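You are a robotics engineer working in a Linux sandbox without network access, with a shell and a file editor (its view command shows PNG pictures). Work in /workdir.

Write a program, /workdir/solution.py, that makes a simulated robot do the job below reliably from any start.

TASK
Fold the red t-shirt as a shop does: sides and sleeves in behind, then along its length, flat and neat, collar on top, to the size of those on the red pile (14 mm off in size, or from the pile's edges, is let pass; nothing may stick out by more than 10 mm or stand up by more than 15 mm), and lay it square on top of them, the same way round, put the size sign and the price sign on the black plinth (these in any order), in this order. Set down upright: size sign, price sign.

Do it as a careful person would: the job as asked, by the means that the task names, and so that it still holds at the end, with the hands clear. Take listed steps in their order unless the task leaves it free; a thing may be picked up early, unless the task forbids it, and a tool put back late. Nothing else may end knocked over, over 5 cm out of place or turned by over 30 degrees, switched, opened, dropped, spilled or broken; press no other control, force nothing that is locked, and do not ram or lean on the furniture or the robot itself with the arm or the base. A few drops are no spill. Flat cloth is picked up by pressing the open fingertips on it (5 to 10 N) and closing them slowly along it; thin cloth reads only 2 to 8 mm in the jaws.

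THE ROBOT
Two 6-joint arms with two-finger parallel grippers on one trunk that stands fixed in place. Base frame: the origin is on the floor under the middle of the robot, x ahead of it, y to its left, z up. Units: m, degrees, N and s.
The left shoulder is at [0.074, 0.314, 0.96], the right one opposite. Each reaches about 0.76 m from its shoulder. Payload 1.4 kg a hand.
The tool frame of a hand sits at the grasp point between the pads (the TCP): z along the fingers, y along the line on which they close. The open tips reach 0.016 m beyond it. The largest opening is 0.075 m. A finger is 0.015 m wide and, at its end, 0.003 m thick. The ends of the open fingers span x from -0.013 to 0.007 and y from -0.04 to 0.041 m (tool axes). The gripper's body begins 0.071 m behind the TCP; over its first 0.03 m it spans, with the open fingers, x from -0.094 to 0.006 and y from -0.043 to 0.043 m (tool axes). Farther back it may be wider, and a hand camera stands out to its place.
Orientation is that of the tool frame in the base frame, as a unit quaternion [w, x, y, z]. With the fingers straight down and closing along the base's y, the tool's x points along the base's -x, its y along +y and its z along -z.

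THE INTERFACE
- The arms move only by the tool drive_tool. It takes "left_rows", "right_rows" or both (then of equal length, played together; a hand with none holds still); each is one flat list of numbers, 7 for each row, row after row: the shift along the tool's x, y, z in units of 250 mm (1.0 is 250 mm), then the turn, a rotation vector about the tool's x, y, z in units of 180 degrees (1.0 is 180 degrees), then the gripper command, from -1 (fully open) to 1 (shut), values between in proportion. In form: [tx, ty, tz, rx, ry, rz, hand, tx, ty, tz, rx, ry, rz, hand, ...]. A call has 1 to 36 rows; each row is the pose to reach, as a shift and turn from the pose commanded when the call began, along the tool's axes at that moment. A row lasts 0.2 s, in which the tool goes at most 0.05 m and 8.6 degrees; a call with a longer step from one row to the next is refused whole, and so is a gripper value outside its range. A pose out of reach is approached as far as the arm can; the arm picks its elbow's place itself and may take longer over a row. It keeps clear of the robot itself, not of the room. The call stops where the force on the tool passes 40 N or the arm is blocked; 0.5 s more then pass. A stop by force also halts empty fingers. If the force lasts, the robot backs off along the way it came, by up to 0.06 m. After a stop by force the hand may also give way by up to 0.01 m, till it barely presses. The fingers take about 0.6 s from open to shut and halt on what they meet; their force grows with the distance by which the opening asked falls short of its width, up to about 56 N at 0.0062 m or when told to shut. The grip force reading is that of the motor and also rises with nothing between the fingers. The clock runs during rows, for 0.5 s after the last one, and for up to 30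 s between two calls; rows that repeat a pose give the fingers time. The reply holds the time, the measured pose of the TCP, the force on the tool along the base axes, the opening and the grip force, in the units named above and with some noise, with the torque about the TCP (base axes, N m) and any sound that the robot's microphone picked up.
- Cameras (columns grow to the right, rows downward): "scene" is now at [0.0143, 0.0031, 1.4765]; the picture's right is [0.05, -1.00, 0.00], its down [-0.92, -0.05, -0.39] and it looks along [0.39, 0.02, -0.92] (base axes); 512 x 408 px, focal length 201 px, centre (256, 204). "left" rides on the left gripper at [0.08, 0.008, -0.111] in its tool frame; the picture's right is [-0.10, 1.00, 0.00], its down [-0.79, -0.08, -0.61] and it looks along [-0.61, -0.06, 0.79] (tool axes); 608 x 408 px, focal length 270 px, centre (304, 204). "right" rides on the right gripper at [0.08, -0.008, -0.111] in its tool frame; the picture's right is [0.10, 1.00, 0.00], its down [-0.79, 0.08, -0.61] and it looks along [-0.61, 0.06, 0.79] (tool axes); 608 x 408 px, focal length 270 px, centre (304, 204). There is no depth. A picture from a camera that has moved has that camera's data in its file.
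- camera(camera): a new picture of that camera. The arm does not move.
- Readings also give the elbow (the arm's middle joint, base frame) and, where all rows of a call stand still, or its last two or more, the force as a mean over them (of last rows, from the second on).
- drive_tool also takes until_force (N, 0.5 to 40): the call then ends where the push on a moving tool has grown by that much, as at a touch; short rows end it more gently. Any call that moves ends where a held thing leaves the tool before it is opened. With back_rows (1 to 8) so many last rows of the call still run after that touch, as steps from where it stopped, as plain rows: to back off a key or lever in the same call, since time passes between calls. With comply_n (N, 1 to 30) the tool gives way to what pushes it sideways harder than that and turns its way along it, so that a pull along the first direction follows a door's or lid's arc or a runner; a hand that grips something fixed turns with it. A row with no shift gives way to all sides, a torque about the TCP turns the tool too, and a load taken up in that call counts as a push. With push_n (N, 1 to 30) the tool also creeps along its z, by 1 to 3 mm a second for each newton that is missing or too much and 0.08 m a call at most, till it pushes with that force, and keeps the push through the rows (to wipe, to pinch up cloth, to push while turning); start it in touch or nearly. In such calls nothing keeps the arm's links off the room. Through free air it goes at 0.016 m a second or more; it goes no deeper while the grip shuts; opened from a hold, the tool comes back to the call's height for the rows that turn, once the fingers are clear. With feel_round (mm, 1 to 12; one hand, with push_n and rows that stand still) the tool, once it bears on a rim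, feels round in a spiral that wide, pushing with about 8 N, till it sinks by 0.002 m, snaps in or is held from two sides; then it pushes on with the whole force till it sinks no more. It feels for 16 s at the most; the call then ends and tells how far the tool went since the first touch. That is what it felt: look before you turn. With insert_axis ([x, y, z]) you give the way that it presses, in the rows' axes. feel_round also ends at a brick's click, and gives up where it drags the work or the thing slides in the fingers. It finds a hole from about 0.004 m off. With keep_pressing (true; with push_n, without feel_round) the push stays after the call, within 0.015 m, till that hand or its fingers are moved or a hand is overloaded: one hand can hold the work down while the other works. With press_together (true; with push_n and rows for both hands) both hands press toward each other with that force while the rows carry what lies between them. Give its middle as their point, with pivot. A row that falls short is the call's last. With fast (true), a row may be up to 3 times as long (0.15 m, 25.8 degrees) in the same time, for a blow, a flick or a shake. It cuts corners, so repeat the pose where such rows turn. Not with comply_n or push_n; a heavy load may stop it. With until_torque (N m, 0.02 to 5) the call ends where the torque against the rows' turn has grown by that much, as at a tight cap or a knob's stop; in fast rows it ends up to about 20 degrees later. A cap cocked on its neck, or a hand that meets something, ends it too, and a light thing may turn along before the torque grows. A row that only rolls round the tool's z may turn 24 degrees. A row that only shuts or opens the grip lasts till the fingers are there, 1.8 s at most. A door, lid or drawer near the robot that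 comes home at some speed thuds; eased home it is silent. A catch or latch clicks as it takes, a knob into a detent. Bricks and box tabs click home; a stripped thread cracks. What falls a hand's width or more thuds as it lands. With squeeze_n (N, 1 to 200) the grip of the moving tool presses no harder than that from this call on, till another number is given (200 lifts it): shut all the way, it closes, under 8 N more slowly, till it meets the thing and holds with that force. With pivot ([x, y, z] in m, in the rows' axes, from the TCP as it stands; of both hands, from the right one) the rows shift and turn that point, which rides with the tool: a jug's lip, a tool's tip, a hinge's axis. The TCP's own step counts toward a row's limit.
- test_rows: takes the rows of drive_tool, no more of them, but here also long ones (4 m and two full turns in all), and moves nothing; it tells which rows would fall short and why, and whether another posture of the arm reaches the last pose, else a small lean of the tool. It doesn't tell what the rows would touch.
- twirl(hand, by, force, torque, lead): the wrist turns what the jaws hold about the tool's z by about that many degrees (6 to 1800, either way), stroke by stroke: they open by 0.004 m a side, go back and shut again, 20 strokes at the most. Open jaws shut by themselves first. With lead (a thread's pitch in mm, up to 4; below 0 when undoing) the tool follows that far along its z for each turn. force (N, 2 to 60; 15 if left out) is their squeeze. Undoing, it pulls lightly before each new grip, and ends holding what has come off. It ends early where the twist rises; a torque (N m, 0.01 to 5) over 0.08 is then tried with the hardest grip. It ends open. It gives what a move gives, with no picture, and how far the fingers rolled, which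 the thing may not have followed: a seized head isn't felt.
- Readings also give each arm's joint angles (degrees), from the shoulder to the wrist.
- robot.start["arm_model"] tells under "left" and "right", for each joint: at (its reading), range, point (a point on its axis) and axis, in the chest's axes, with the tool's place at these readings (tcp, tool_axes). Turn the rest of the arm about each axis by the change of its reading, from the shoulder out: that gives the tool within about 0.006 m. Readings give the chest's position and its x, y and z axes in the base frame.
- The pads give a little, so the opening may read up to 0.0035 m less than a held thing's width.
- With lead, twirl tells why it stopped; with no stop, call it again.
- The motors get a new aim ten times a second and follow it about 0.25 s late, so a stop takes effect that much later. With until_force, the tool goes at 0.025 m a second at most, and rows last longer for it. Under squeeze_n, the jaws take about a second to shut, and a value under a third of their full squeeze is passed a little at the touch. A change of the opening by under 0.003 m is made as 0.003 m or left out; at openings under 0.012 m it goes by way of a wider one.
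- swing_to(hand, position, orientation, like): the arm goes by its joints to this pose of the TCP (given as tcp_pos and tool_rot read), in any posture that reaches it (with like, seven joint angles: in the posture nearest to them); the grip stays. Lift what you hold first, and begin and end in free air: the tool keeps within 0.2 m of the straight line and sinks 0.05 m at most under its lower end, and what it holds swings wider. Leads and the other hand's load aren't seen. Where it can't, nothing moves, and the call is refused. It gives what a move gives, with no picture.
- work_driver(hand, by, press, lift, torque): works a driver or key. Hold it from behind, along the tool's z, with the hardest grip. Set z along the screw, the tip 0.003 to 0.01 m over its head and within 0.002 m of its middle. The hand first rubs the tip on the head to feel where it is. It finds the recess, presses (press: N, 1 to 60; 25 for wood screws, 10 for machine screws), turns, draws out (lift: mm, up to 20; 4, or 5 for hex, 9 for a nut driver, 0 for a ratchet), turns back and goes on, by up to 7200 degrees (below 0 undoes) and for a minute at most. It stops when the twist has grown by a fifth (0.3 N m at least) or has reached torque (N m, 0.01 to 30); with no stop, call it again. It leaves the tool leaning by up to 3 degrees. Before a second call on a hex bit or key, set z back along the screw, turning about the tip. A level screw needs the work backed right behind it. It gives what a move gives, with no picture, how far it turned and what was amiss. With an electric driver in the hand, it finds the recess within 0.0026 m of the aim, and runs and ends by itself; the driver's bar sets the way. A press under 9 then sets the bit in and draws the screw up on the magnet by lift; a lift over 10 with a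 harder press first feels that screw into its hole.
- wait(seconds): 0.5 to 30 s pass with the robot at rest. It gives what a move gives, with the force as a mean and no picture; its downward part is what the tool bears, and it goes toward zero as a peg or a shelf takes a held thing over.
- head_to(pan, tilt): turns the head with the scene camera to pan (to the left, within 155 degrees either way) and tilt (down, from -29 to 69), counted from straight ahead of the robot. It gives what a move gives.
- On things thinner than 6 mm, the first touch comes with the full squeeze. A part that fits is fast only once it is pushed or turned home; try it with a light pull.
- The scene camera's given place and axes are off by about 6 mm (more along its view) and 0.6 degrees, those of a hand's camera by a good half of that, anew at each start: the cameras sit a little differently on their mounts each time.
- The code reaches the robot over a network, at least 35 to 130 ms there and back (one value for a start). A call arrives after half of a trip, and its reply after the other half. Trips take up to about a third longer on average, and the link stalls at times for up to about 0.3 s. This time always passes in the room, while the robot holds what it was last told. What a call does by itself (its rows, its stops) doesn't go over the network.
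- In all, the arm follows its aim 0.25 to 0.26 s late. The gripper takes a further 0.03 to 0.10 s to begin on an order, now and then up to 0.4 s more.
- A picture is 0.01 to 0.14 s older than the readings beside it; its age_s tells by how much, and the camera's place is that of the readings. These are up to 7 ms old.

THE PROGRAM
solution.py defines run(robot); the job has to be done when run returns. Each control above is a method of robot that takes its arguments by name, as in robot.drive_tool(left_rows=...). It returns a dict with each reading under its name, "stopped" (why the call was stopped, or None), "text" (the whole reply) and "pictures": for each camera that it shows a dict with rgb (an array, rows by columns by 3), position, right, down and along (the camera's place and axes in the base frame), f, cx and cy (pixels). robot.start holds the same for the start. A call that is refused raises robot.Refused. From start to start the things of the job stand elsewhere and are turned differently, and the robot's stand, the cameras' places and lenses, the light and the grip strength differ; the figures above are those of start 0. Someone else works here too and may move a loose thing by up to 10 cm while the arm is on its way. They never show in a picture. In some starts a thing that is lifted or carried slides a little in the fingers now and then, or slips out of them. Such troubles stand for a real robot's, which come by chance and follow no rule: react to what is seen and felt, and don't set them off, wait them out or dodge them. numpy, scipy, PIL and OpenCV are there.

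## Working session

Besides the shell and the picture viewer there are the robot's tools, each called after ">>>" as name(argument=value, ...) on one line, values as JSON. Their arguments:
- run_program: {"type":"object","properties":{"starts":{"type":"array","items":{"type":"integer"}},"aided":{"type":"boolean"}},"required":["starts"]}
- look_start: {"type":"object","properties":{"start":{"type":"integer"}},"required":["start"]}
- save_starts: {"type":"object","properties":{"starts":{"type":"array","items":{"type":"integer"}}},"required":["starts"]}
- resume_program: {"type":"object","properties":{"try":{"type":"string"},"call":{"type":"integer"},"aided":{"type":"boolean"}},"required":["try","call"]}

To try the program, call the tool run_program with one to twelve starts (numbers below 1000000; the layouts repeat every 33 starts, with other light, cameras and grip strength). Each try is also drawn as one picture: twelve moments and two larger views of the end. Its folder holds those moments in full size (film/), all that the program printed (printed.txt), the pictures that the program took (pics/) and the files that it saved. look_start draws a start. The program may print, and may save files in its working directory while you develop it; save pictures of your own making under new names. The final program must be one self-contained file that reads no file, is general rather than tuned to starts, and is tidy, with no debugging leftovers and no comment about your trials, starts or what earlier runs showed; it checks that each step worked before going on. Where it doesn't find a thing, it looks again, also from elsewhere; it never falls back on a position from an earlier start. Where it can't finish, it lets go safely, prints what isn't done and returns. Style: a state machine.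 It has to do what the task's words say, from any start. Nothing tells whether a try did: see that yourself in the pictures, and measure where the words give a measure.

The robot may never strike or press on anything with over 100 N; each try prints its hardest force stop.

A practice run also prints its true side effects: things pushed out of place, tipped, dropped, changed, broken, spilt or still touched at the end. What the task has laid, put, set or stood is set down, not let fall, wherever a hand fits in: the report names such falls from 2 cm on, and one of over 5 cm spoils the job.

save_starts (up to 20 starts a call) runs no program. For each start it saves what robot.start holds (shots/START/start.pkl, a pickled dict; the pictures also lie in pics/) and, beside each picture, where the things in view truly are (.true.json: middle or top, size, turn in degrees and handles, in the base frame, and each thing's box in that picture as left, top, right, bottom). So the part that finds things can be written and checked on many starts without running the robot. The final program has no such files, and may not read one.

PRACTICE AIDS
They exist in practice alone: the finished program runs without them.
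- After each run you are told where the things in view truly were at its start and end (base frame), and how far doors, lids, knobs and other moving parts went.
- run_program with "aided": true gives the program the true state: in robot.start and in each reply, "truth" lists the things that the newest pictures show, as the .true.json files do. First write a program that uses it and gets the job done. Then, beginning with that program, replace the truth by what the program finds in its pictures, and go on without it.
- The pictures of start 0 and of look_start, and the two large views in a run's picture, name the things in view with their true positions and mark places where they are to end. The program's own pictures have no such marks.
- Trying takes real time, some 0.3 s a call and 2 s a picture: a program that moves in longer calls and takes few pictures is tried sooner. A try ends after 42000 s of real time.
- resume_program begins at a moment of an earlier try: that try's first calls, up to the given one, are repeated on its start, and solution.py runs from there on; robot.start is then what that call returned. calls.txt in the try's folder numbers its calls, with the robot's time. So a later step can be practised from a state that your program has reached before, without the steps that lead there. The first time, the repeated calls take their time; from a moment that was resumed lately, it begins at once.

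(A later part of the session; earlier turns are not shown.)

```bash
cd /workdir; ls; wc -l src/*.py; cat src/a_geom.py
```

```text
__pycache__
dev
old
pics
runs
shots
solution.py
src
start0
  221 src/a_geom.py
  185 src/b_view.py
   83 src/b_view2.py
  132 src/c_cal.py
  172 src/d_arms.py
  267 src/e_cloth.py
   94 src/e_pile.py
   95 src/f_signs.py
  297 src/g_job.py
 1546 total
"""Folds the red t-shirt, lays it on the red pile and stands the two signs on the black plinth."""

import copy
import itertools

import cv2
import numpy as np
from scipy import ndimage, optimize, spatial
from scipy.spatial.transform import Rotation

# ---------------------------------------------------------------- geometry

HANDS = ("left", "right")
SIGN = {"left": 1, "right": -1}
UP = np.array([0.0, 0.0, 1.0])
TABLE = 0.74  # height of the table top in the calibrated frame
TIP = np.array([0.003, 0.0, 0.016])  # middle of the fingertips, tool frame
FULL_OPEN = 0.075
HAND_CAMERA = np.array([0.08, 0.0, -0.111])
HAND_BULK = np.array([*itertools.product((-0.094, -0.044, 0.006), (-0.055, 0, 0.055), (-0.071, -0.1)),
                      *itertools.product((0.055, 0.08, 0.105), (-0.025, 0, 0.025), (-0.086, -0.111, -0.136))])
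UPPER_ARM, FOREARM, WRIST, HAND, FINGER_OFFSET = 0.264, 0.2522, 0.074, 0.1663, 0.044
ELBOW_OFFSET = 13.76


class Failed(Exception):
    """A step did not work."""


def vec(*values):
    return np.array(values, float)


def unit(v):
    return v / np.linalg.norm(v)


def wrap(angle, period=360):
    return (angle + period / 2) % period - period / 2


def bearing(v):
    return np.degrees(np.arctan2(v[1], v[0]))


def turn(axis, degrees):
    return Rotation.from_euler(axis, degrees, degrees=True).as_matrix()


def exp_turn(rotvec):
    return Rotation.from_rotvec(rotvec).as_matrix()


def log_turn(matrix):
    return Rotation.from_matrix(matrix).as_rotvec()


def attitude(yaw, tilt=0.0, side=0.0):
    """Fingers down and closing across the heading `yaw`, leaning ahead by `tilt` and to the left by `side`."""
    return turn("z", yaw) @ turn("y", -tilt) @ turn("x", side) @ np.diag([-1.0, 1.0, -1.0])


class Frame:
    """A place and a heading on the table: u runs along the heading, v to its left."""

    def __init__(self, origin, yaw):
        self.origin = vec(origin[0], origin[1], TABLE)
        self.yaw = yaw
        self.axes = turn("z", yaw)

    def at(self, u, v, z=0.0):
        return self.origin + self.axes @ vec(u, v, z)

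    def local(self, points):
        return (np.asarray(points)[..., :2] - self.origin[:2]) @ self.axes[:2, :2]

    def world(self, points):
        return np.asarray(points) @ self.axes[:2, :2].T + self.origin[:2]

    def moved(self, u, v, yaw=0.0):
        return Frame(self.at(u, v), self.yaw + yaw)

    def towards(self, other, share):
        return Frame(self.origin + (other.origin - self.origin) * share, self.yaw + (other.yaw - self.yaw) * share)

    def distance(self, other):
        return np.linalg.norm(other.origin - self.origin)

    def way_to(self, other):
        """The frames from this one to the other, in small steps."""
        count = int(max(self.distance(other) / 0.02, abs(other.yaw - self.yaw) / 6)) + 2
        return [self.towards(other, share) for share in np.linspace(0, 1, count)]


def arm_base(hand):
    return vec(0.06, 0.3 * SIGN[hand], 0.9602)


class Posture:
    """The arm's elbow-up posture for a pose of the TCP."""

    def __init__(self, hand, pos, rot):
        self.pos, self.rot, self.base = pos, rot, arm_base(hand)
        fingers = rot[:, 2]
        self.cuff = pos - HAND * fingers - FINGER_OFFSET * rot[:, 0]
        swing = bearing(self.cuff - self.base)
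        out, self.across, _ = turn("z", swing).T
        pitch = np.arctan2(fingers[2], fingers @ out)
        link = out * np.cos(pitch) + UP * np.sin(pitch)
        self.wrist = self.cuff - WRIST * link
        self.shoulder = self.base + 0.02 * out
        ahead, above = (self.wrist - self.shoulder) @ out, self.wrist[2] - self.shoulder[2]
        span = np.hypot(ahead, above)
        bend = np.arccos(np.clip((span**2 - UPPER_ARM**2 - FOREARM**2) / (2 * UPPER_ARM * FOREARM), -1, 1))
        rise = np.arctan2(above, ahead) + np.arctan2(FOREARM * np.sin(bend), UPPER_ARM + FOREARM * np.cos(bend))
        self.elbow = self.shoulder + UPPER_ARM * (out * np.cos(rise) + UP * np.sin(rise))
        self.pivot = np.cross(self.across, link)
        roll = np.arctan2(rot[:, 0] @ np.cross(fingers, self.pivot), rot[:, 0] @ self.pivot)
        sway = np.arcsin(np.clip(fingers @ self.across, -1, 1))
        lean, fold = 90 - np.degrees(rise), np.degrees(bend) + ELBOW_OFFSET
        self.joints = vec(swing, lean, fold, 90 - lean - fold - np.degrees(pitch), np.degrees(sway), np.degrees(roll))
        self.slack = UPPER_ARM + FOREARM - span

    def reachable(self, slack=0.012):
        return self.slack >= slack and bool(np.all(np.abs(self.joints) <= (140, 112, 168, 84, 75, 113)))

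    def error_model(self):
        """How the true pose (shift, turn) follows from joint offsets, sag under gravity and a shift of the base."""
        axes = np.array([UP, self.across, self.across, self.across, -self.pivot, self.rot[:, 2]])
        points = np.array([self.base, self.shoulder, self.elbow, self.wrist, self.cuff, self.cuff])
        jacobian = np.vstack([np.cross(axes, self.pos - points).T, axes.T])
        centres = [(self.shoulder + self.elbow) / 2, (self.elbow + self.wrist) / 2, (self.wrist + self.cuff) / 2,
                   self.cuff + 0.06 * self.rot[:, 2]]
        masses = (1.3, 1.0, 0.45, 1.1)
        load = [sum(m * axes[j] @ np.cross(c - points[j], -9.8 * UP) for c, m in zip(centres[j - 1:], masses[j - 1:]))
                for j in range(1, 5)]
        return np.hstack([jacobian, jacobian[:, 1:5] * load / (10, 5, 1, 0.3), np.eye(6)[:, :3]])


def forward(hand, joints):
    """The pose of the TCP for the joint angles of a Posture."""
    swing, lean, fold, pitch, sway, roll = joints
    rot = turn("z", swing)
    pos = arm_base(hand) + 0.02 * rot[:, 0]
    for angle, length in ((lean, UPPER_ARM), (fold - ELBOW_OFFSET, FOREARM), (pitch + ELBOW_OFFSET, WRIST)):
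        rot = rot @ turn("y", angle)
        pos = pos + length * rot[:, 2]
    rot = rot @ turn("x", -sway) @ turn("z", roll)
    return pos + rot @ vec(FINGER_OFFSET, 0, HAND), rot


def reachable(hand, tip, rot, slack=0.012):
    return Posture(hand, tip - rot @ TIP, rot).reachable(slack)


def lean_to_reach(hand, tip, rot, axis=None, most=50, slack=0.014):
    """`rot` leaned as little as needed to reach `tip`: about `axis`, or else straight away from the shoulder."""
    away = np.cross(unit((tip - arm_base(hand)) * (1, 1, 0)), UP)
    axis = away if axis is None else axis * np.sign(axis @ away)
    for angle in np.radians(np.arange(0, most + 0.1, 0.5)):
        leaned = exp_turn(axis * angle) @ rot
        if reachable(hand, tip, leaned, slack):
            return leaned
    raise Failed(f"the {hand} hand can't reach {np.round(tip, 2)}")


def least_tilt(hand, tip, yaw, slack=0.016):
    for tilt in range(48):
        if reachable(hand, tip, attitude(yaw, tilt), slack):
            return tilt
    raise Failed(f"the {hand} hand can't reach {np.round(tip, 2)}")


def mirrored(half, other_half=None):
    """A closed outline from its left half, which is given in millimetres."""
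    return np.vstack([half, np.multiply(half if other_half is None else other_half, (1, -1))[::-1]]) / 1000


def hull(points):
    return points[spatial.ConvexHull(points).vertices[::-1]]


def inside(points, polygon):
    """How deep the points lie within a convex polygon whose corners run clockwise."""
    sides = np.roll(polygon, -1, 0) - polygon
    normals = sides[:, ::-1] * (1, -1) / np.linalg.norm(sides, axis=1, keepdims=True)
    return (points[..., :2] @ normals.T - (polygon * normals).sum(1)).min(-1)


def gap(one, other):
    """The room between two convex polygons, below zero where they overlap."""
    return -inside(np.zeros(2), hull((one[:, None] - other).reshape(-1, 2)))


class Block:
    """A thing that stands on the table, or `base` over it."""

    def __init__(self, frame, polygon, top, base=0.0):
        self.frame, self.top, self.base = frame, top, base
        self.outline = hull(frame.world(polygon))


def keeps_clear(tip, rot, opening, blocks):
    """Whether the hand's body and camera are clear of the table, and they and the fingers clear of the blocks."""
    fingers = [(x, y * (opening / 2 + thickness), z) for z, back, thickness in ((0.016, 0, 0.006), (-0.01, -0.02, 0.012),
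               (-0.04, -0.042, 0.022)) for x in (back, 0.008) for y in (-1, 1)]
    points = tip + (np.vstack([HAND_BULK, fingers]) - TIP) @ rot.T
    return points[:len(HAND_BULK), 2].min() > TABLE + 0.008 and not any(
        ((inside(points, block.outline) > -0.006) & (points[:, 2] < TABLE + block.top + 0.006)).any() for block in blocks)


def polygon_offsets(points, polygon):
    """Each point's signed offset from the nearest side of a polygon, that side's normal, and the distance."""
    sides = np.roll(polygon, -1, 0) - polygon
    rel = points[:, None] - polygon
    rel = rel - np.clip((rel * sides).sum(-1) / (sides**2).sum(-1), 0, 1)[..., None] * sides
    nearest = np.linalg.norm(rel, axis=-1).argmin(1)
    rel = rel[np.arange(len(points)), nearest]
    normals = (sides[:, ::-1] * (-1, 1) / np.linalg.norm(sides, axis=1, keepdims=True))[nearest]
    return (rel * normals).sum(1), normals, np.linalg.norm(rel, axis=1)
```

```bash
cd /workdir; cat src/b_view.py
```

```text
# ---------------------------------------------------------------- pictures

class View:
    """A picture and the pose of its camera."""

    def __init__(self, picture):
        self.rgb = np.ascontiguousarray(picture["rgb"])
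        self.origin = np.array(picture["position"], float)
        axes = np.column_stack([picture["right"], picture["down"], picture["along"]])
        self.axes = Rotation.from_matrix(axes).as_matrix()
        self.focal = picture["f"]
        self.centre = vec(picture["cx"], picture["cy"]) - 0.5

    def corrected(self, mount, error=np.zeros(6), about=np.zeros(3)):
        """The view with its carrier moved by `error` about a point, and the camera moved by `mount` on it."""
        view = copy.copy(self)
        twist = exp_turn(error[3:])
        axes = twist @ self.axes
        view.origin = about + error[:3] + twist @ (self.origin - about) + axes @ mount[:3]
        view.axes = axes @ exp_turn(mount[3:])
        return view

    def without(self, frame, polygon, top):
        """The view with a thing on the table blacked out."""
        view = copy.copy(self)
        view.rgb = self.rgb.copy()
        for height in np.linspace(0, top, 5):
            outline = np.round(self.project(np.array([frame.at(*p, height) for p in polygon]))).astype(np.int32)
            cv2.fillPoly(view.rgb, [outline], 0)
            cv2.polylines(view.rgb, [outline], True, 0, 3)
        return view

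    def project(self, points):
        local = (points - self.origin) @ self.axes
        return self.centre + self.focal * local[..., :2] / np.maximum(local[..., 2:], 1e-6)

    def rays(self, pixels):
        plane = (np.asarray(pixels, float) - self.centre) / self.focal
        return np.concatenate([plane, np.ones_like(plane[..., :1])], -1) @ self.axes.T

    def lift(self, pixels, height):
        """The points at `height` over the table that the pixels show."""
        rays = self.rays(pixels)
        return self.origin + rays * (TABLE + height - self.origin[2]) / np.minimum(rays[..., 2:], -1e-3)

    def pixels(self):
        return np.moveaxis(np.indices(self.rgb.shape[:2])[::-1], 0, -1)

    def ground(self, height):
        return self.lift(self.pixels(), height)

    def sample(self, image, points):
        pixels = self.project(points).astype(np.float32)
        return cv2.remap(image, pixels[..., 0], pixels[..., 1], cv2.INTER_LINEAR)

    def redness(self):
        rgb = self.rgb.astype(np.float32)
        return (rgb[..., 0] - rgb[..., 1]) / (rgb[..., 0] + rgb[..., 1] + 10)

    def red_mask(self):
        """Red cloth; the yellow sign is told from it by its lack of blue."""
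        rgb = cv2.GaussianBlur(self.rgb, (0, 0), 0.7).astype(np.float32)
        red, green, blue = np.moveaxis(rgb, -1, 0)
        return ((red - green) / (red + green + 10) > 0.25) & (green - blue < red - green)

    def cloth_edges(self):
        """The border between red cloth and the bare table, to a fraction of a pixel."""
        redness, mask = self.redness(), self.red_mask()
        contours = cv2.findContours(mask.astype(np.uint8), cv2.RETR_EXTERNAL, cv2.CHAIN_APPROX_NONE)[0]
        pixels = np.vstack([np.zeros((0, 2), int)] + [c[:, 0] for c in contours if len(c) > 60])
        smooth = cv2.GaussianBlur(redness, (0, 0), 1.2)
        inward = np.column_stack([cv2.Sobel(smooth, cv2.CV_32F, *d)[pixels[:, 1], pixels[:, 0]]
                                  for d in ((1, 0), (0, 1))])
        inward /= np.linalg.norm(inward, axis=1, keepdims=True) + 1e-9
        line = (pixels[:, None] + np.arange(-5, 5.1, 0.25)[:, None] * inward[:, None]).T[::-1]
        profile = ndimage.map_coordinates(redness, line, order=1, cval=np.nan)
        bright = ndimage.map_coordinates(self.rgb[..., 0].astype(np.float32), line, order=1)
        low, high = profile[:6].mean(0), profile[-6:].mean(0)
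        shift = 5.125 - 0.25 * np.clip((profile - low) / (high - low + 1e-6), 0, 1).sum(0)
        good = (high - low > 0.2) & (np.abs(shift) < 2.5) & (bright[:6].mean(0) > 0.8 * bright[-6:].mean(0))
        return (pixels + shift[:, None] * inward)[good]


def table_grid(step, height, xs=(0.1, 0.9), ys=(-0.8, 0.8)):
    x, y = np.meshgrid(np.arange(*xs, step), np.arange(*ys, step), indexing="ij")
    return np.stack([x, y, np.full_like(x, TABLE + height)], -1)


# Outlines of the t-shirt. They begin at the hem, whose middle is the origin; u runs to the collar.
COLLAR = [(344.4, 54.5), (354.5, 45.7), (345.8, 29.5), (342, 16), (341, 1)]
OPEN_SIDE = [(0, 134.6), (205.6, 133.8), (191, 170), (265, 214), (275, 200), (296.3, 162), (318.3, 114.5)] + COLLAR
FOLDED_SIDE = [(0, 70), (100, 74), (270, 75), (334, 74)] + COLLAR
SHIRT, HALF_FOLDED, STRIP = mirrored(OPEN_SIDE), mirrored(FOLDED_SIDE, OPEN_SIDE), mirrored(FOLDED_SIDE)
HEM_CORNER, _, CUFF_LOW, CUFF_TOP, _, _, SHOULDER = SHIRT[:7]
CLOTH, FOLD_EDGE = 0.002, 0.005  # how high the outermost line of a flat edge and of a fold lies


def off_cuffs(local):
    return (np.abs(local[:, 1]) < 0.165) | (local[:, 0] > 0.264)


def off_lower_sides(local):
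    return (local[:, 0] > 0.15) | (np.abs(local[:, 1]) < 0.04)


def fit_outline(points, frame, polygon, keep=None, scales=(0.01, 0.005, 0.002, 0.002)):
    """Moves `frame` till its polygon lies on the points; also gives how many of them lie on it."""
    for scale in np.repeat(scales, 3):
        local = frame.local(points)
        offset, normal, distance = polygon_offsets(local, polygon)
        weight = (distance < 5 * scale) / (1 + (offset / scale) ** 2) * (keep(local) if keep else 1)
        rows = np.column_stack([normal, normal[:, 1] * local[:, 0] - normal[:, 0] * local[:, 1]])
        step = np.linalg.solve(rows.T @ (rows * weight[:, None]) + np.diag([0.1, 0.1, 0.001]),
                               rows.T @ (weight * offset))
        frame = frame.moved(step[0], step[1], np.degrees(step[2]))
    return frame, int((distance < 0.004).sum())


def match_outline(view, mask, polygon, height, yaws):
    """Where on the table the polygon covers the mask best, and how well."""
    step = 0.005
    middle = (polygon.min(0) + polygon.max(0)) / 2
    half = int(np.linalg.norm(polygon - middle, axis=1).max() / step) + 6
    grid = table_grid(step, height, xs=(0.0, 1.0))
    seen = view.sample(mask.astype(np.float32), grid)
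    best = (0.0, None)
    for yaw in yaws:
        inside = np.zeros((2 * half + 1,) * 2, np.uint8)
        corners = Frame((0, 0), yaw).world(polygon - middle) / step + half
        cv2.fillPoly(inside, [np.round(corners[:, ::-1]).astype(np.int32)], 1)
        kernel = 2.0 * inside - cv2.dilate(inside, np.ones((7, 7)))
        score = cv2.filter2D(seen, -1, kernel.astype(np.float32) / inside.sum(), borderType=cv2.BORDER_CONSTANT)
        if score.max() > best[0]:
            best = (score.max(), Frame(grid[np.unravel_index(score.argmax(), score.shape)], yaw).moved(*-middle))
    return best


def find_open_shirt(view):
    """The frame of the open shirt: origin in the middle of the hem, heading to the collar."""
    score, frame = match_outline(view, view.red_mask(), SHIRT, CLOTH, range(-45, 46, 3))
    if score < 0.75:
        raise Failed("no open red t-shirt in view")
    return fit_outline(view.lift(view.cloth_edges(), CLOTH), frame, SHIRT, off_cuffs)[0]


# Outlines, around their middles, of the pile and of the t-shirt when it is folded into a package.
WIDTH, LENGTH = 0.163, 0.178
PILE = mirrored([(-90, 55), (-81, 68), (-35, 76), (35, 77), (57, 74), (68, 57), (78, 41), (70, 22)])
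PACKAGE = mirrored([(-89, 75), (-40, 80), (20, 78), (70, 70), (78, 44)])
PILE_TOP, PACKAGE_TOP = 0.04, 0.024


def red_blobs(view):
    """Masks of the red things on the table that are about as large as a folded shirt."""
    labels, count = ndimage.label(ndimage.binary_fill_holes(view.red_mask()))
    seen = view.sample(labels.astype(np.float32), table_grid(0.005, 0.02))
    return [labels == k for k in range(1, count + 1) if 0.5 < (seen == k).sum() * 0.005**2 / (WIDTH * LENGTH) < 1.7]


def block_edges(view, frame, polygon, top):
    """The border of a rounded block; on the sides that face the camera it is the foot, on the others the top."""
    pixels = view.cloth_edges()
    local = frame.local(view.lift(pixels, top / 2))
    _, normals, distance = polygon_offsets(local, polygon)
    facing = ((frame.local(view.origin) - local) * normals).sum(1) > 0
    return view.lift(pixels, np.where(facing, 0.008, top - 0.008)[:, None])[distance < 0.03]


def find_block(view, polygon, top, near=None):
    """The frame of a folded shirt or a pile of them, the one nearest to `near`. It heads from the print to the collar."""
    found = []
    for blob in red_blobs(view):
        pixels = view.pixels()[blob & ~view.red_mask()]
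        frame = match_outline(view, blob, polygon * 1.05, top / 2, range(0, 90, 10))[1]
        if frame and len(pixels) > 20:
            heading = bearing(frame.origin - view.lift(pixels, top).mean(0))
            found.append(match_outline(view, blob, polygon * 1.05, top / 2, heading + np.arange(-33, 34, 3)))
    found = [(score, frame) for score, frame in found if score > 0.6]
    if not found:
        raise Failed("no folded red t-shirt in view")
    frame = max(found, key=lambda f: f[0] if near is None else -f[1].distance(near))[1]
    for _ in range(2):
        frame = fit_outline(block_edges(view, frame, polygon, top), frame, polygon, scales=(0.008, 0.004))[0]
    return frame
```

```bash
cd /workdir; cat src/b_view2.py src/c_cal.py src/d_arms.py
```

```text
SIGN_SIZE = vec(0.052, 0.026, 0.042)
SIGN_NAMES = ("size sign", "price sign")  # the white one and the yellow one
CORNERS = np.array([(-1, 1), (1, 1), (1, -1), (-1, -1)])
SIGN_FOOT = CORNERS * SIGN_SIZE[:2] / 2
PLINTH, PLINTH_TOP = CORNERS * (0.035, 0.092), 0.015
MID_TABLE = CORNERS * (0.22, 0.5) + (0.55, 0)


def tints(view, table):
    """How blue, how warm and how light each pixel is, next to the wood of the table."""
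    rgb = cv2.GaussianBlur(view.rgb.astype(np.float32), (0, 0), 0.6) + 4
    wood = (inside(view.ground(0), table) > 0) & ~view.red_mask()
    if wood.sum() < 2000:
        raise Failed("the table is not in view")
    wood &= rgb[..., 1] > 0.6 * np.percentile(rgb[wood, 1], 90)
    return [tint / np.median(tint[wood]) for tint in (rgb[..., 2] / rgb[..., 1], rgb[..., 0] / rgb[..., 1], rgb[..., 1])]


def find_table(view):
    """The outline of the table top, a little inside its edges."""
    blue, warm, light = tints(view, MID_TABLE)
    wood = (np.abs(blue - 1) < 0.07) & (np.abs(warm - 1) < 0.05) & (light > 0.5)
    labels, count = ndimage.label(ndimage.binary_opening(wood, np.ones((5, 5))))
    if not count:
        raise Failed("the table is not in view")
    return hull(view.ground(0)[ndimage.binary_erosion(labels == np.bincount(labels[labels > 0]).argmax()), :2])


def find_plinth(view, table):
    dark = (tints(view, table)[2] < 0.45) & ~view.red_mask() & (inside(view.ground(0), table) > 0)
    score, frame = match_outline(view, dark, PLINTH, PLINTH_TOP / 2, range(-30, 31, 3))
    if score < 0.6:
        raise Failed("the black plinth is not in view")
    return frame


def sign_block(frame, base=0.0):
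    return Block(frame, SIGN_FOOT, base + SIGN_SIZE[2], base)


def find_sign(view, table, plinth, name):
    """A sign that stands upright on the table or on the plinth; its frame is in its middle and heads along it."""
    blue, _, light = tints(view, table)
    white = name == SIGN_NAMES[0]
    if white:
        cloth = ndimage.binary_dilation(ndimage.binary_fill_holes(view.red_mask()))
        wood = ((np.abs(blue - 1) < 0.08) & (light > 0.5) & ~cloth) + np.float32(1e-6)
        gloss = cv2.blur(blue * wood, (81, 81)) / cv2.blur(wood, (81, 81))
        strength = np.clip((blue - gloss - 0.02) / 0.14, 0, 1) * np.clip((light - 0.45) / 0.2, 0, 1) * ~cloth
    else:
        strength = np.clip((0.9 - blue) / 0.3, 0, 1) * np.clip((light - 0.3) / 0.2, 0, 1)
    strength *= inside(view.ground(0), table) > 0
    labels, top = ndimage.label(ndimage.binary_opening(strength > 0.6, np.ones((3, 3))))[0], view.ground(SIGN_SIZE[2])

    def drawn(pose, base, pixels, seen):
        """The sign as it would look; the sides of the white one take on more or less of the tint of the wood."""
        frame = Frame(pose[:2], pose[2] * 1000)
        faces = [view.project(np.array([frame.at(*corner, base + z) for corner in SIGN_FOOT])) for z in (0, SIGN_SIZE[2])]
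        whole, lid = (np.clip(0.5 + inside(pixels, hull(p)) / 2, 0, 1) for p in (np.vstack(faces), faces[1]))
        sides = whole - lid
        return lid + sides * (np.clip((sides * (seen - lid)).sum() / ((sides**2).sum() + 1), 0, 1) if white else 1)

    best = (0.25, None)
    for label, box in enumerate(ndimage.find_objects(labels), 1):
        blob = top[labels == label, :2]
        if not 0.025 < np.ptp(blob, axis=0).max() < 0.12:
            continue
        base = PLINTH_TOP * (inside(plinth.local(blob.mean(0)), PLINTH) > 0)
        margin = (box[0].stop - box[0].start + box[1].stop - box[1].start) // 5 + 2
        window = tuple(slice(max(s.start - margin, 0), s.stop + margin) for s in box)
        pixels, seen = view.pixels()[window], strength[window]
        for yaw in (0, 0.06, 0.12):
            fit = optimize.least_squares(lambda pose: (drawn(pose, base, pixels, seen) - seen).ravel(),
                                         np.r_[blob.mean(0), yaw], x_scale=0.01, max_nfev=20)
            shape = drawn(fit.x, base, pixels, seen)
            misfit = 2 * fit.cost / (shape**2).sum().clip(1)
            if misfit < best[0] and shape[1:-1, 1:-1].sum() > 0.97 * shape.sum():
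                best = (misfit, sign_block(Frame(fit.x[:2], wrap(fit.x[2] * 1000, 180)), base))
    if best[1] is None:
        raise Failed(f"the {name} is not in view, or not upright")
    return best[1]

# ---------------------------------------------------------------- calibration

ARM_MEAN = np.r_[0, -0.02, 0.005, 0, 0, 0, 0.014, 0.004, 0.008, 0.003, 0, 0, 0]
ARM_SPREAD = np.r_[0.012, 0.012, 0.012, 0.04, 0.04, 0.06, 0.006, 0.005, 0.005, 0.003, 0.003, 0.003, 0.006]
MOUNT_SPREAD = np.r_[0.004, 0.004, 0.006, 0.006, 0.006, 0.006]
FINGER_ENDS = np.array([(0.006, -0.039, 0.0155), (0.006, 0.039, 0.0155)])


def mount_model(view, about):
    """How a camera's shift and turn on its mount move the view, as a shift of `about` and a turn."""
    return np.block([[view.axes, np.cross(view.axes.T, about - view.origin).T], [np.zeros((3, 3)), view.axes]])


def survey_poses(hand, shirt, count):
    """Poses from which the hand's camera sees the shirt, chosen to show the arm's errors best."""
    rng = np.random.default_rng(0)
    candidates = []
    for _ in range(1500):
        rot = attitude(rng.uniform(-130, 130), rng.uniform(-15, 45), rng.uniform(-30, 30))
        aim = shirt.at(rng.uniform(0.08, 0.22), rng.uniform(-0.06, 0.06))
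        pos = aim - rot @ (vec(-0.35, 0, 0.94) * rng.uniform(0.2, 0.34) + HAND_CAMERA)
        posture = Posture(hand, pos, rot)
        if posture.reachable(0.02) and pos[2] > TABLE + 0.12 and min(pos[0], posture.cuff[0]) > 0.24:
            candidates.append((posture, posture.error_model() / vec(2, 2, 2, 8, 8, 8)[:, None] * 1000))
    if len(candidates) < count:
        raise Failed(f"the {hand} hand can't get a view of the t-shirt")
    known, chosen = np.diag(ARM_SPREAD**-2), []
    for _ in range(count):
        gains = [np.linalg.slogdet(known + model.T @ model)[1] for _, model in candidates]
        posture, model = candidates.pop(int(np.argmax(gains)))
        known += model.T @ model
        chosen.append(posture)
    return sorted(chosen, key=lambda posture: posture.joints[5] * -SIGN[hand])


def find_finger_ends(views, expected):
    """The pixels of the open fingers' ends: the top of what stays dark in all the views."""
    still = np.percentile([view.rgb.max(-1) for view in views], 85, axis=0)
    found = []
    for column, row in np.round(expected).astype(int):
        patch = still[row - 30:row + 40, column - 25:column + 26]
        labels, _ = ndimage.label(patch < (patch.min() + np.median(patch[:10])) / 2)
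        rows, columns = np.nonzero(labels == np.bincount(labels[labels > 0]).argmax())
        found.append((column - 25 + columns[rows <= rows.min() + 1].mean(), row - 30 + rows.min() - 0.5))
    return np.array(found)


class Calibration:
    """Where hands and cameras truly are, given the readings."""

    def __init__(self):
        self.arm = {hand: ARM_MEAN.copy() for hand in HANDS}
        self.mount = {camera: np.zeros(6) for camera in HANDS + ("scene",)}

    def error(self, hand, pos, rot):
        return Posture(hand, pos, rot).error_model() @ self.arm[hand]

    def to_true(self, hand, pos, rot):
        error = self.error(hand, pos, rot)
        return pos + error[:3], exp_turn(error[3:]) @ rot

    def to_read(self, hand, pos, rot):
        read = pos, rot
        for _ in range(3):
            error = self.error(hand, *read)
            read = pos - error[:3], exp_turn(-error[3:]) @ rot
        return read

    def view(self, camera, view, pose):
        if camera == "scene":
            return view.corrected(self.mount[camera])
        return view.corrected(self.mount[camera], self.error(camera, *pose), pose[0])

    def fit(self, shots, shirt):
        """Adjusts all errors till every shot (camera, view, pose) shows the open shirt in one place.

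        Gives the shirt's frame and the share of each shot's edge points that fit.
        """
        blocks = [self.arm["left"], self.mount["left"], self.arm["right"], self.mount["right"], self.mount["scene"]]
        columns = {"left": np.arange(19), "right": np.arange(19, 38), "scene": np.arange(38, 44)}
        mean = np.r_[ARM_MEAN, np.zeros(6), ARM_MEAN, np.zeros(12)]
        spread = np.r_[ARM_SPREAD, MOUNT_SPREAD, ARM_SPREAD, MOUNT_SPREAD, 0.015, 0.015, 0.02, 0.012, 0.012, 0.012]
        edges = [view.cloth_edges() for _, view, _ in shots]
        edges = [e[::len(e) // 250 + 1] for e in edges]
        fingers = {}
        for hand in HANDS:
            own = [shot for shot in shots if shot[0] == hand]
            _, view, (pos, rot) = own[0]
            ends = pos + FINGER_ENDS @ rot.T
            fingers[hand] = view, ends, find_finger_ends([shot[1] for shot in own], view.project(ends))

        for scale in (20, 15, 10, 6, 4, 2, 1.5, 1, 0.7, 0.7, 0.7, 0.7):
            normal = np.diag(np.r_[spread**-2, 1, 1, 1])
            pull = np.r_[(mean - np.concatenate(blocks)) / spread**2, 0, 0, 0]
            shares = []
            for (camera, raw, pose), pixels in zip(shots, edges):
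                view = self.view(camera, raw, pose)
                points = view.lift(pixels, CLOTH)
                local = shirt.local(points)
                offset, outward, distance = polygon_offsets(local, SHIRT)
                rays = points - view.origin
                slope = outward @ shirt.axes[:, :2].T
                slope[:, 2] = -(slope * rays).sum(1) / rays[:, 2]
                about = view.origin if pose is None else pose[0]
                model = mount_model(view, about)
                if pose is not None:
                    model = np.hstack([Posture(camera, *pose).error_model(), model])
                rows = np.zeros((len(points), 47))
                rows[:, columns[camera]] = np.hstack([slope, np.cross(points - about, slope)]) @ model
                rows[:, 44:] = np.column_stack([-outward, outward[:, 0] * local[:, 1] - outward[:, 1] * local[:, 0]])
                per_metre = view.focal / (rays @ view.axes[:, 2]) / np.linalg.norm(slope, axis=1)
                near = (distance < 0.04) & off_cuffs(local)
                weight = 0.1 * near * per_metre**2 / (1 + (offset * per_metre / scale) ** 2)
                normal += rows.T @ (rows * weight[:, None])
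                pull -= rows.T @ (weight * offset)
                shares.append((distance < 0.004).sum() / max(near.sum(), 30))
            for hand, (raw, ends, pixels) in fingers.items():
                miss = (raw.corrected(self.mount[hand]).project(ends) - pixels).ravel()
                rows = np.zeros((4, 47))
                for k, nudge in enumerate(np.eye(6) * 1e-4):
                    nudged = (raw.corrected(self.mount[hand] + nudge).project(ends) - pixels).ravel()
                    rows[:, columns[hand][13 + k]] = (nudged - miss) / 1e-4
                weight = 1 / (1 + (np.abs(miss).max() / (3 * scale + 3)) ** 2)
                normal += weight * rows.T @ rows
                pull -= weight * rows.T @ miss
            step = np.linalg.solve(normal, pull)
            for block, change in zip(blocks, np.split(step, (13, 19, 32, 38, 44))):
                block += change
            shirt = shirt.moved(step[44], step[45], np.degrees(step[46]))
        return shirt, np.array(shares)


# ---------------------------------------------------------------- arms

ROW_SECONDS, ROW_SHIFT, ROW_TURN, MAX_ROWS = 0.2, 0.045, 7.5, 36
PARK = vec(65, 15, 85, 78, 0, 0)


class Arms:
    """Moves the fingertips in the calibrated frame."""

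    def __init__(self, robot):
        self.robot = robot
        self.calibration = Calibration()
        self.reading = robot.wait(seconds=0.5)
        self.aim = {hand: self.read_pose(hand) for hand in HANDS}
        self.opening = {hand: self.width(hand) for hand in HANDS}

    def read_pose(self, hand):
        w, x, y, z = self.reading[hand + "_tool_rot"]
        return np.array(self.reading[hand + "_tcp_pos"], float), Rotation.from_quat([x, y, z, w]).as_matrix()

    def width(self, hand):
        return self.reading[hand + "_gripper_width"]

    def tip(self, hand, pose=None):
        """Where the fingertips are, and the tool's attitude."""
        pos, rot = self.calibration.to_true(hand, *(pose or self.read_pose(hand)))
        return pos + rot @ TIP, rot

    def target(self, hand):
        """Where the fingertips were last sent."""
        return self.tip(hand, self.aim[hand])

    def shot(self, camera):
        view = View(self.robot.camera(camera=camera)["pictures"][camera])
        return camera, view, None if camera == "scene" else self.read_pose(camera)

    def look(self, camera):
        return self.calibration.view(*self.shot(camera))

    def turn_head(self, pan, tilt):
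        self.reading = self.robot.head_to(pan=pan, tilt=tilt)

    def play(self, rows, **options):
        """Plays each hand's rows of (position, attitude, opening), given as the readings count them."""
        for first in range(0, len(next(iter(rows.values()))), MAX_ROWS):
            arguments = {}
            for hand, own in rows.items():
                part, (start, axes) = own[first:first + MAX_ROWS], self.aim[hand]
                arguments[hand + "_rows"] = np.concatenate(
                    [np.r_[(pos - start) @ axes / 0.25, log_turn(axes.T @ rot) / np.pi,
                           np.clip(1 - 2 * opening / FULL_OPEN, -1, 1)] for pos, rot, opening in part]).tolist()
                self.aim[hand], self.opening[hand] = part[-1][:2], part[-1][2]
            self.reading = self.robot.drive_tool(**arguments, **options)
            if self.reading["stopped"] or not all(self.arrived(hand) for hand in rows):
                self.aim.update({hand: self.read_pose(hand) for hand in rows})
                return False
        return True

    def arrived(self, hand):
        """Whether the hand is near its aim, after some time to catch up."""
        for _ in range(3):
            (pos, rot), (aim, axes) = self.read_pose(hand), self.aim[hand]
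            if np.linalg.norm(pos - aim) < 0.045 and np.linalg.norm(log_turn(rot.T @ axes)) < 0.25:
                return True
            self.reading = self.robot.wait(seconds=0.5)
        return False

    def follow(self, paths, opening=None, speed=0.15, **options):
        """Takes each hand's fingertips straight through poses of (tip, attitude); the opening changes on the way."""
        stations = {hand: [self.aim[hand]] + [self.calibration.to_read(hand, tip - rot @ TIP, rot) for tip, rot in path]
                    for hand, path in paths.items()}
        legs = {hand: [(pos, rot, to - pos, log_turn(rot.T @ to_rot)) for (pos, rot), (to, to_rot) in zip(own, own[1:])]
                for hand, own in stations.items()}
        counts = np.ceil(np.max([[max(np.linalg.norm(shift) / min(speed * ROW_SECONDS, ROW_SHIFT),
                                      np.degrees(np.linalg.norm(twist)) / ROW_TURN, 1) for _, _, shift, twist in own]
                                 for own in legs.values()], axis=0))
        rows = {}
        for hand, own in legs.items():
            poses = [(pos + shift * f, rot @ exp_turn(twist * f))
                     for (pos, rot, shift, twist), count in zip(own, counts) for f in np.arange(1, count + 1) / count]
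            first = self.opening[hand]
            openings = np.linspace(first, first if opening is None else opening, len(poses) + 1)[1:]
            rows[hand] = [(*pose, width) for pose, width in zip(poses, openings)]
        return self.play(rows, **options)

    def move(self, hand, tip, rot=None, **options):
        return self.follow({hand: [(tip, self.target(hand)[1] if rot is None else rot)]}, **options)

    def shift(self, steps, **options):
        """Moves each hand by its step, leaning it where the arm is too short."""
        paths = {}
        for hand, step in steps.items():
            tip, rot = self.target(hand)
            tips = [tip + step * f for f in np.linspace(0, 1, int(np.linalg.norm(step) / 0.03) + 2)[1:]]
            paths[hand] = [(t, lean_to_reach(hand, t, rot)) for t in tips]
        longest = max(map(len, paths.values()))
        return self.follow({hand: path + path[-1:] * (longest - len(path)) for hand, path in paths.items()}, **options)

    def trim(self, hand, tip, within=0.0015, **options):
        """Takes out what the soft joints fall short of `tip`."""
        for _ in range(3):
            miss = tip - self.tip(hand)[0]
            if np.linalg.norm(miss) < within:
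                break
            self.move(hand, self.target(hand)[0] + np.clip(miss, -0.006, 0.006), **options)

    def catch_up(self, hands):
        """Brings fingertips that trail on the table to their aim: goes beyond it by as much, and back."""
        paths = {}
        for hand in hands:
            aim, rot = self.target(hand)
            beyond = aim + np.clip(aim - self.tip(hand)[0], -0.025, 0.025) * (1, 1, 0)
            paths[hand] = [(beyond, lean_to_reach(hand, beyond, rot, slack=0.008))] * 3 + [(aim, rot)]
        return self.follow(paths, speed=0.07)

    def bear_down(self, hands, force):
        """Presses on the table with about this force, which follows from how far the soft arm gives."""
        for _ in range(3):
            steps = {}
            for hand in hands:
                tip, aim = self.tip(hand)[0], self.target(hand)[0]
                stiffness = np.interp(np.linalg.norm((tip - arm_base(hand))[:2]), (0.35, 0.6), (2300, 900))
                steps[hand] = np.clip(tip[2] - aim[2] - force / stiffness, -0.005, 0.005)
            if max(map(abs, steps.values())) < 0.0015:
                break
            self.follow({hand: [(self.target(hand)[0] + step * UP, self.target(hand)[1])]
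                         for hand, step in steps.items()})

    def grip(self, hands, opening, rows=1, **options):
        return self.play({hand: [(*self.aim[hand], opening)] * rows for hand in hands}, **options)

    def height(self, hand):
        return self.tip(hand)[0][2] - TABLE

    def rise(self, hands, height, **options):
        """Lifts the fingertips to `height` over the table."""
        return self.shift({hand: UP * max(height - self.height(hand), 0) for hand in hands}, **options)

    def swing(self, hand, joints, opening=None):
        """Goes to a posture by the joints, keeping above the things on the table."""
        start = Posture(hand, *self.aim[hand]).joints
        ends = [self.aim[hand][0][2], forward(hand, joints)[0][2]]
        for count in range(2, 200):
            fractions = np.linspace(0, 1, count)
            poses = []
            for f in (fractions + 0.5 - 0.5 * np.cos(np.pi * fractions)) / 2:
                posture = start + (joints - start) * f
                while forward(hand, posture)[0][2] < min(min(ends) + 0.1 * np.sin(np.pi * f), TABLE + 0.16) - 0.002:
                    posture[1] -= 0.25
                poses.append(forward(hand, posture))
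            if all(np.linalg.norm(a[0] - b[0]) < ROW_SHIFT and np.degrees(np.linalg.norm(log_turn(a[1].T @ b[1])))
                   < ROW_TURN for a, b in zip(poses, poses[1:])):
                break
        opening = self.opening[hand] if opening is None else opening
        if not self.play({hand: [(*pose, opening) for pose in poses[1:]]}):
            raise Failed(f"the {hand} arm was stopped on its way")

    def travel(self, hand, tip, rot, opening=None):
        posture = Posture(hand, *self.calibration.to_read(hand, tip - rot @ TIP, rot))
        if not posture.reachable(0.005):
            raise Failed(f"the {hand} hand can't reach {np.round(tip, 2)}")
        self.swing(hand, posture.joints, opening)

    def park(self, hand):
        """Takes the hand aside. There it hangs free, so it shows whether the robot has the same aim as the program."""
        for _ in range(3):
            self.swing(hand, PARK * (SIGN[hand], 1, 1, 1, 1, 1))
            if np.linalg.norm(self.read_pose(hand)[0] - self.aim[hand][0]) < 0.008:
                break
            self.aim[hand] = self.read_pose(hand)
```

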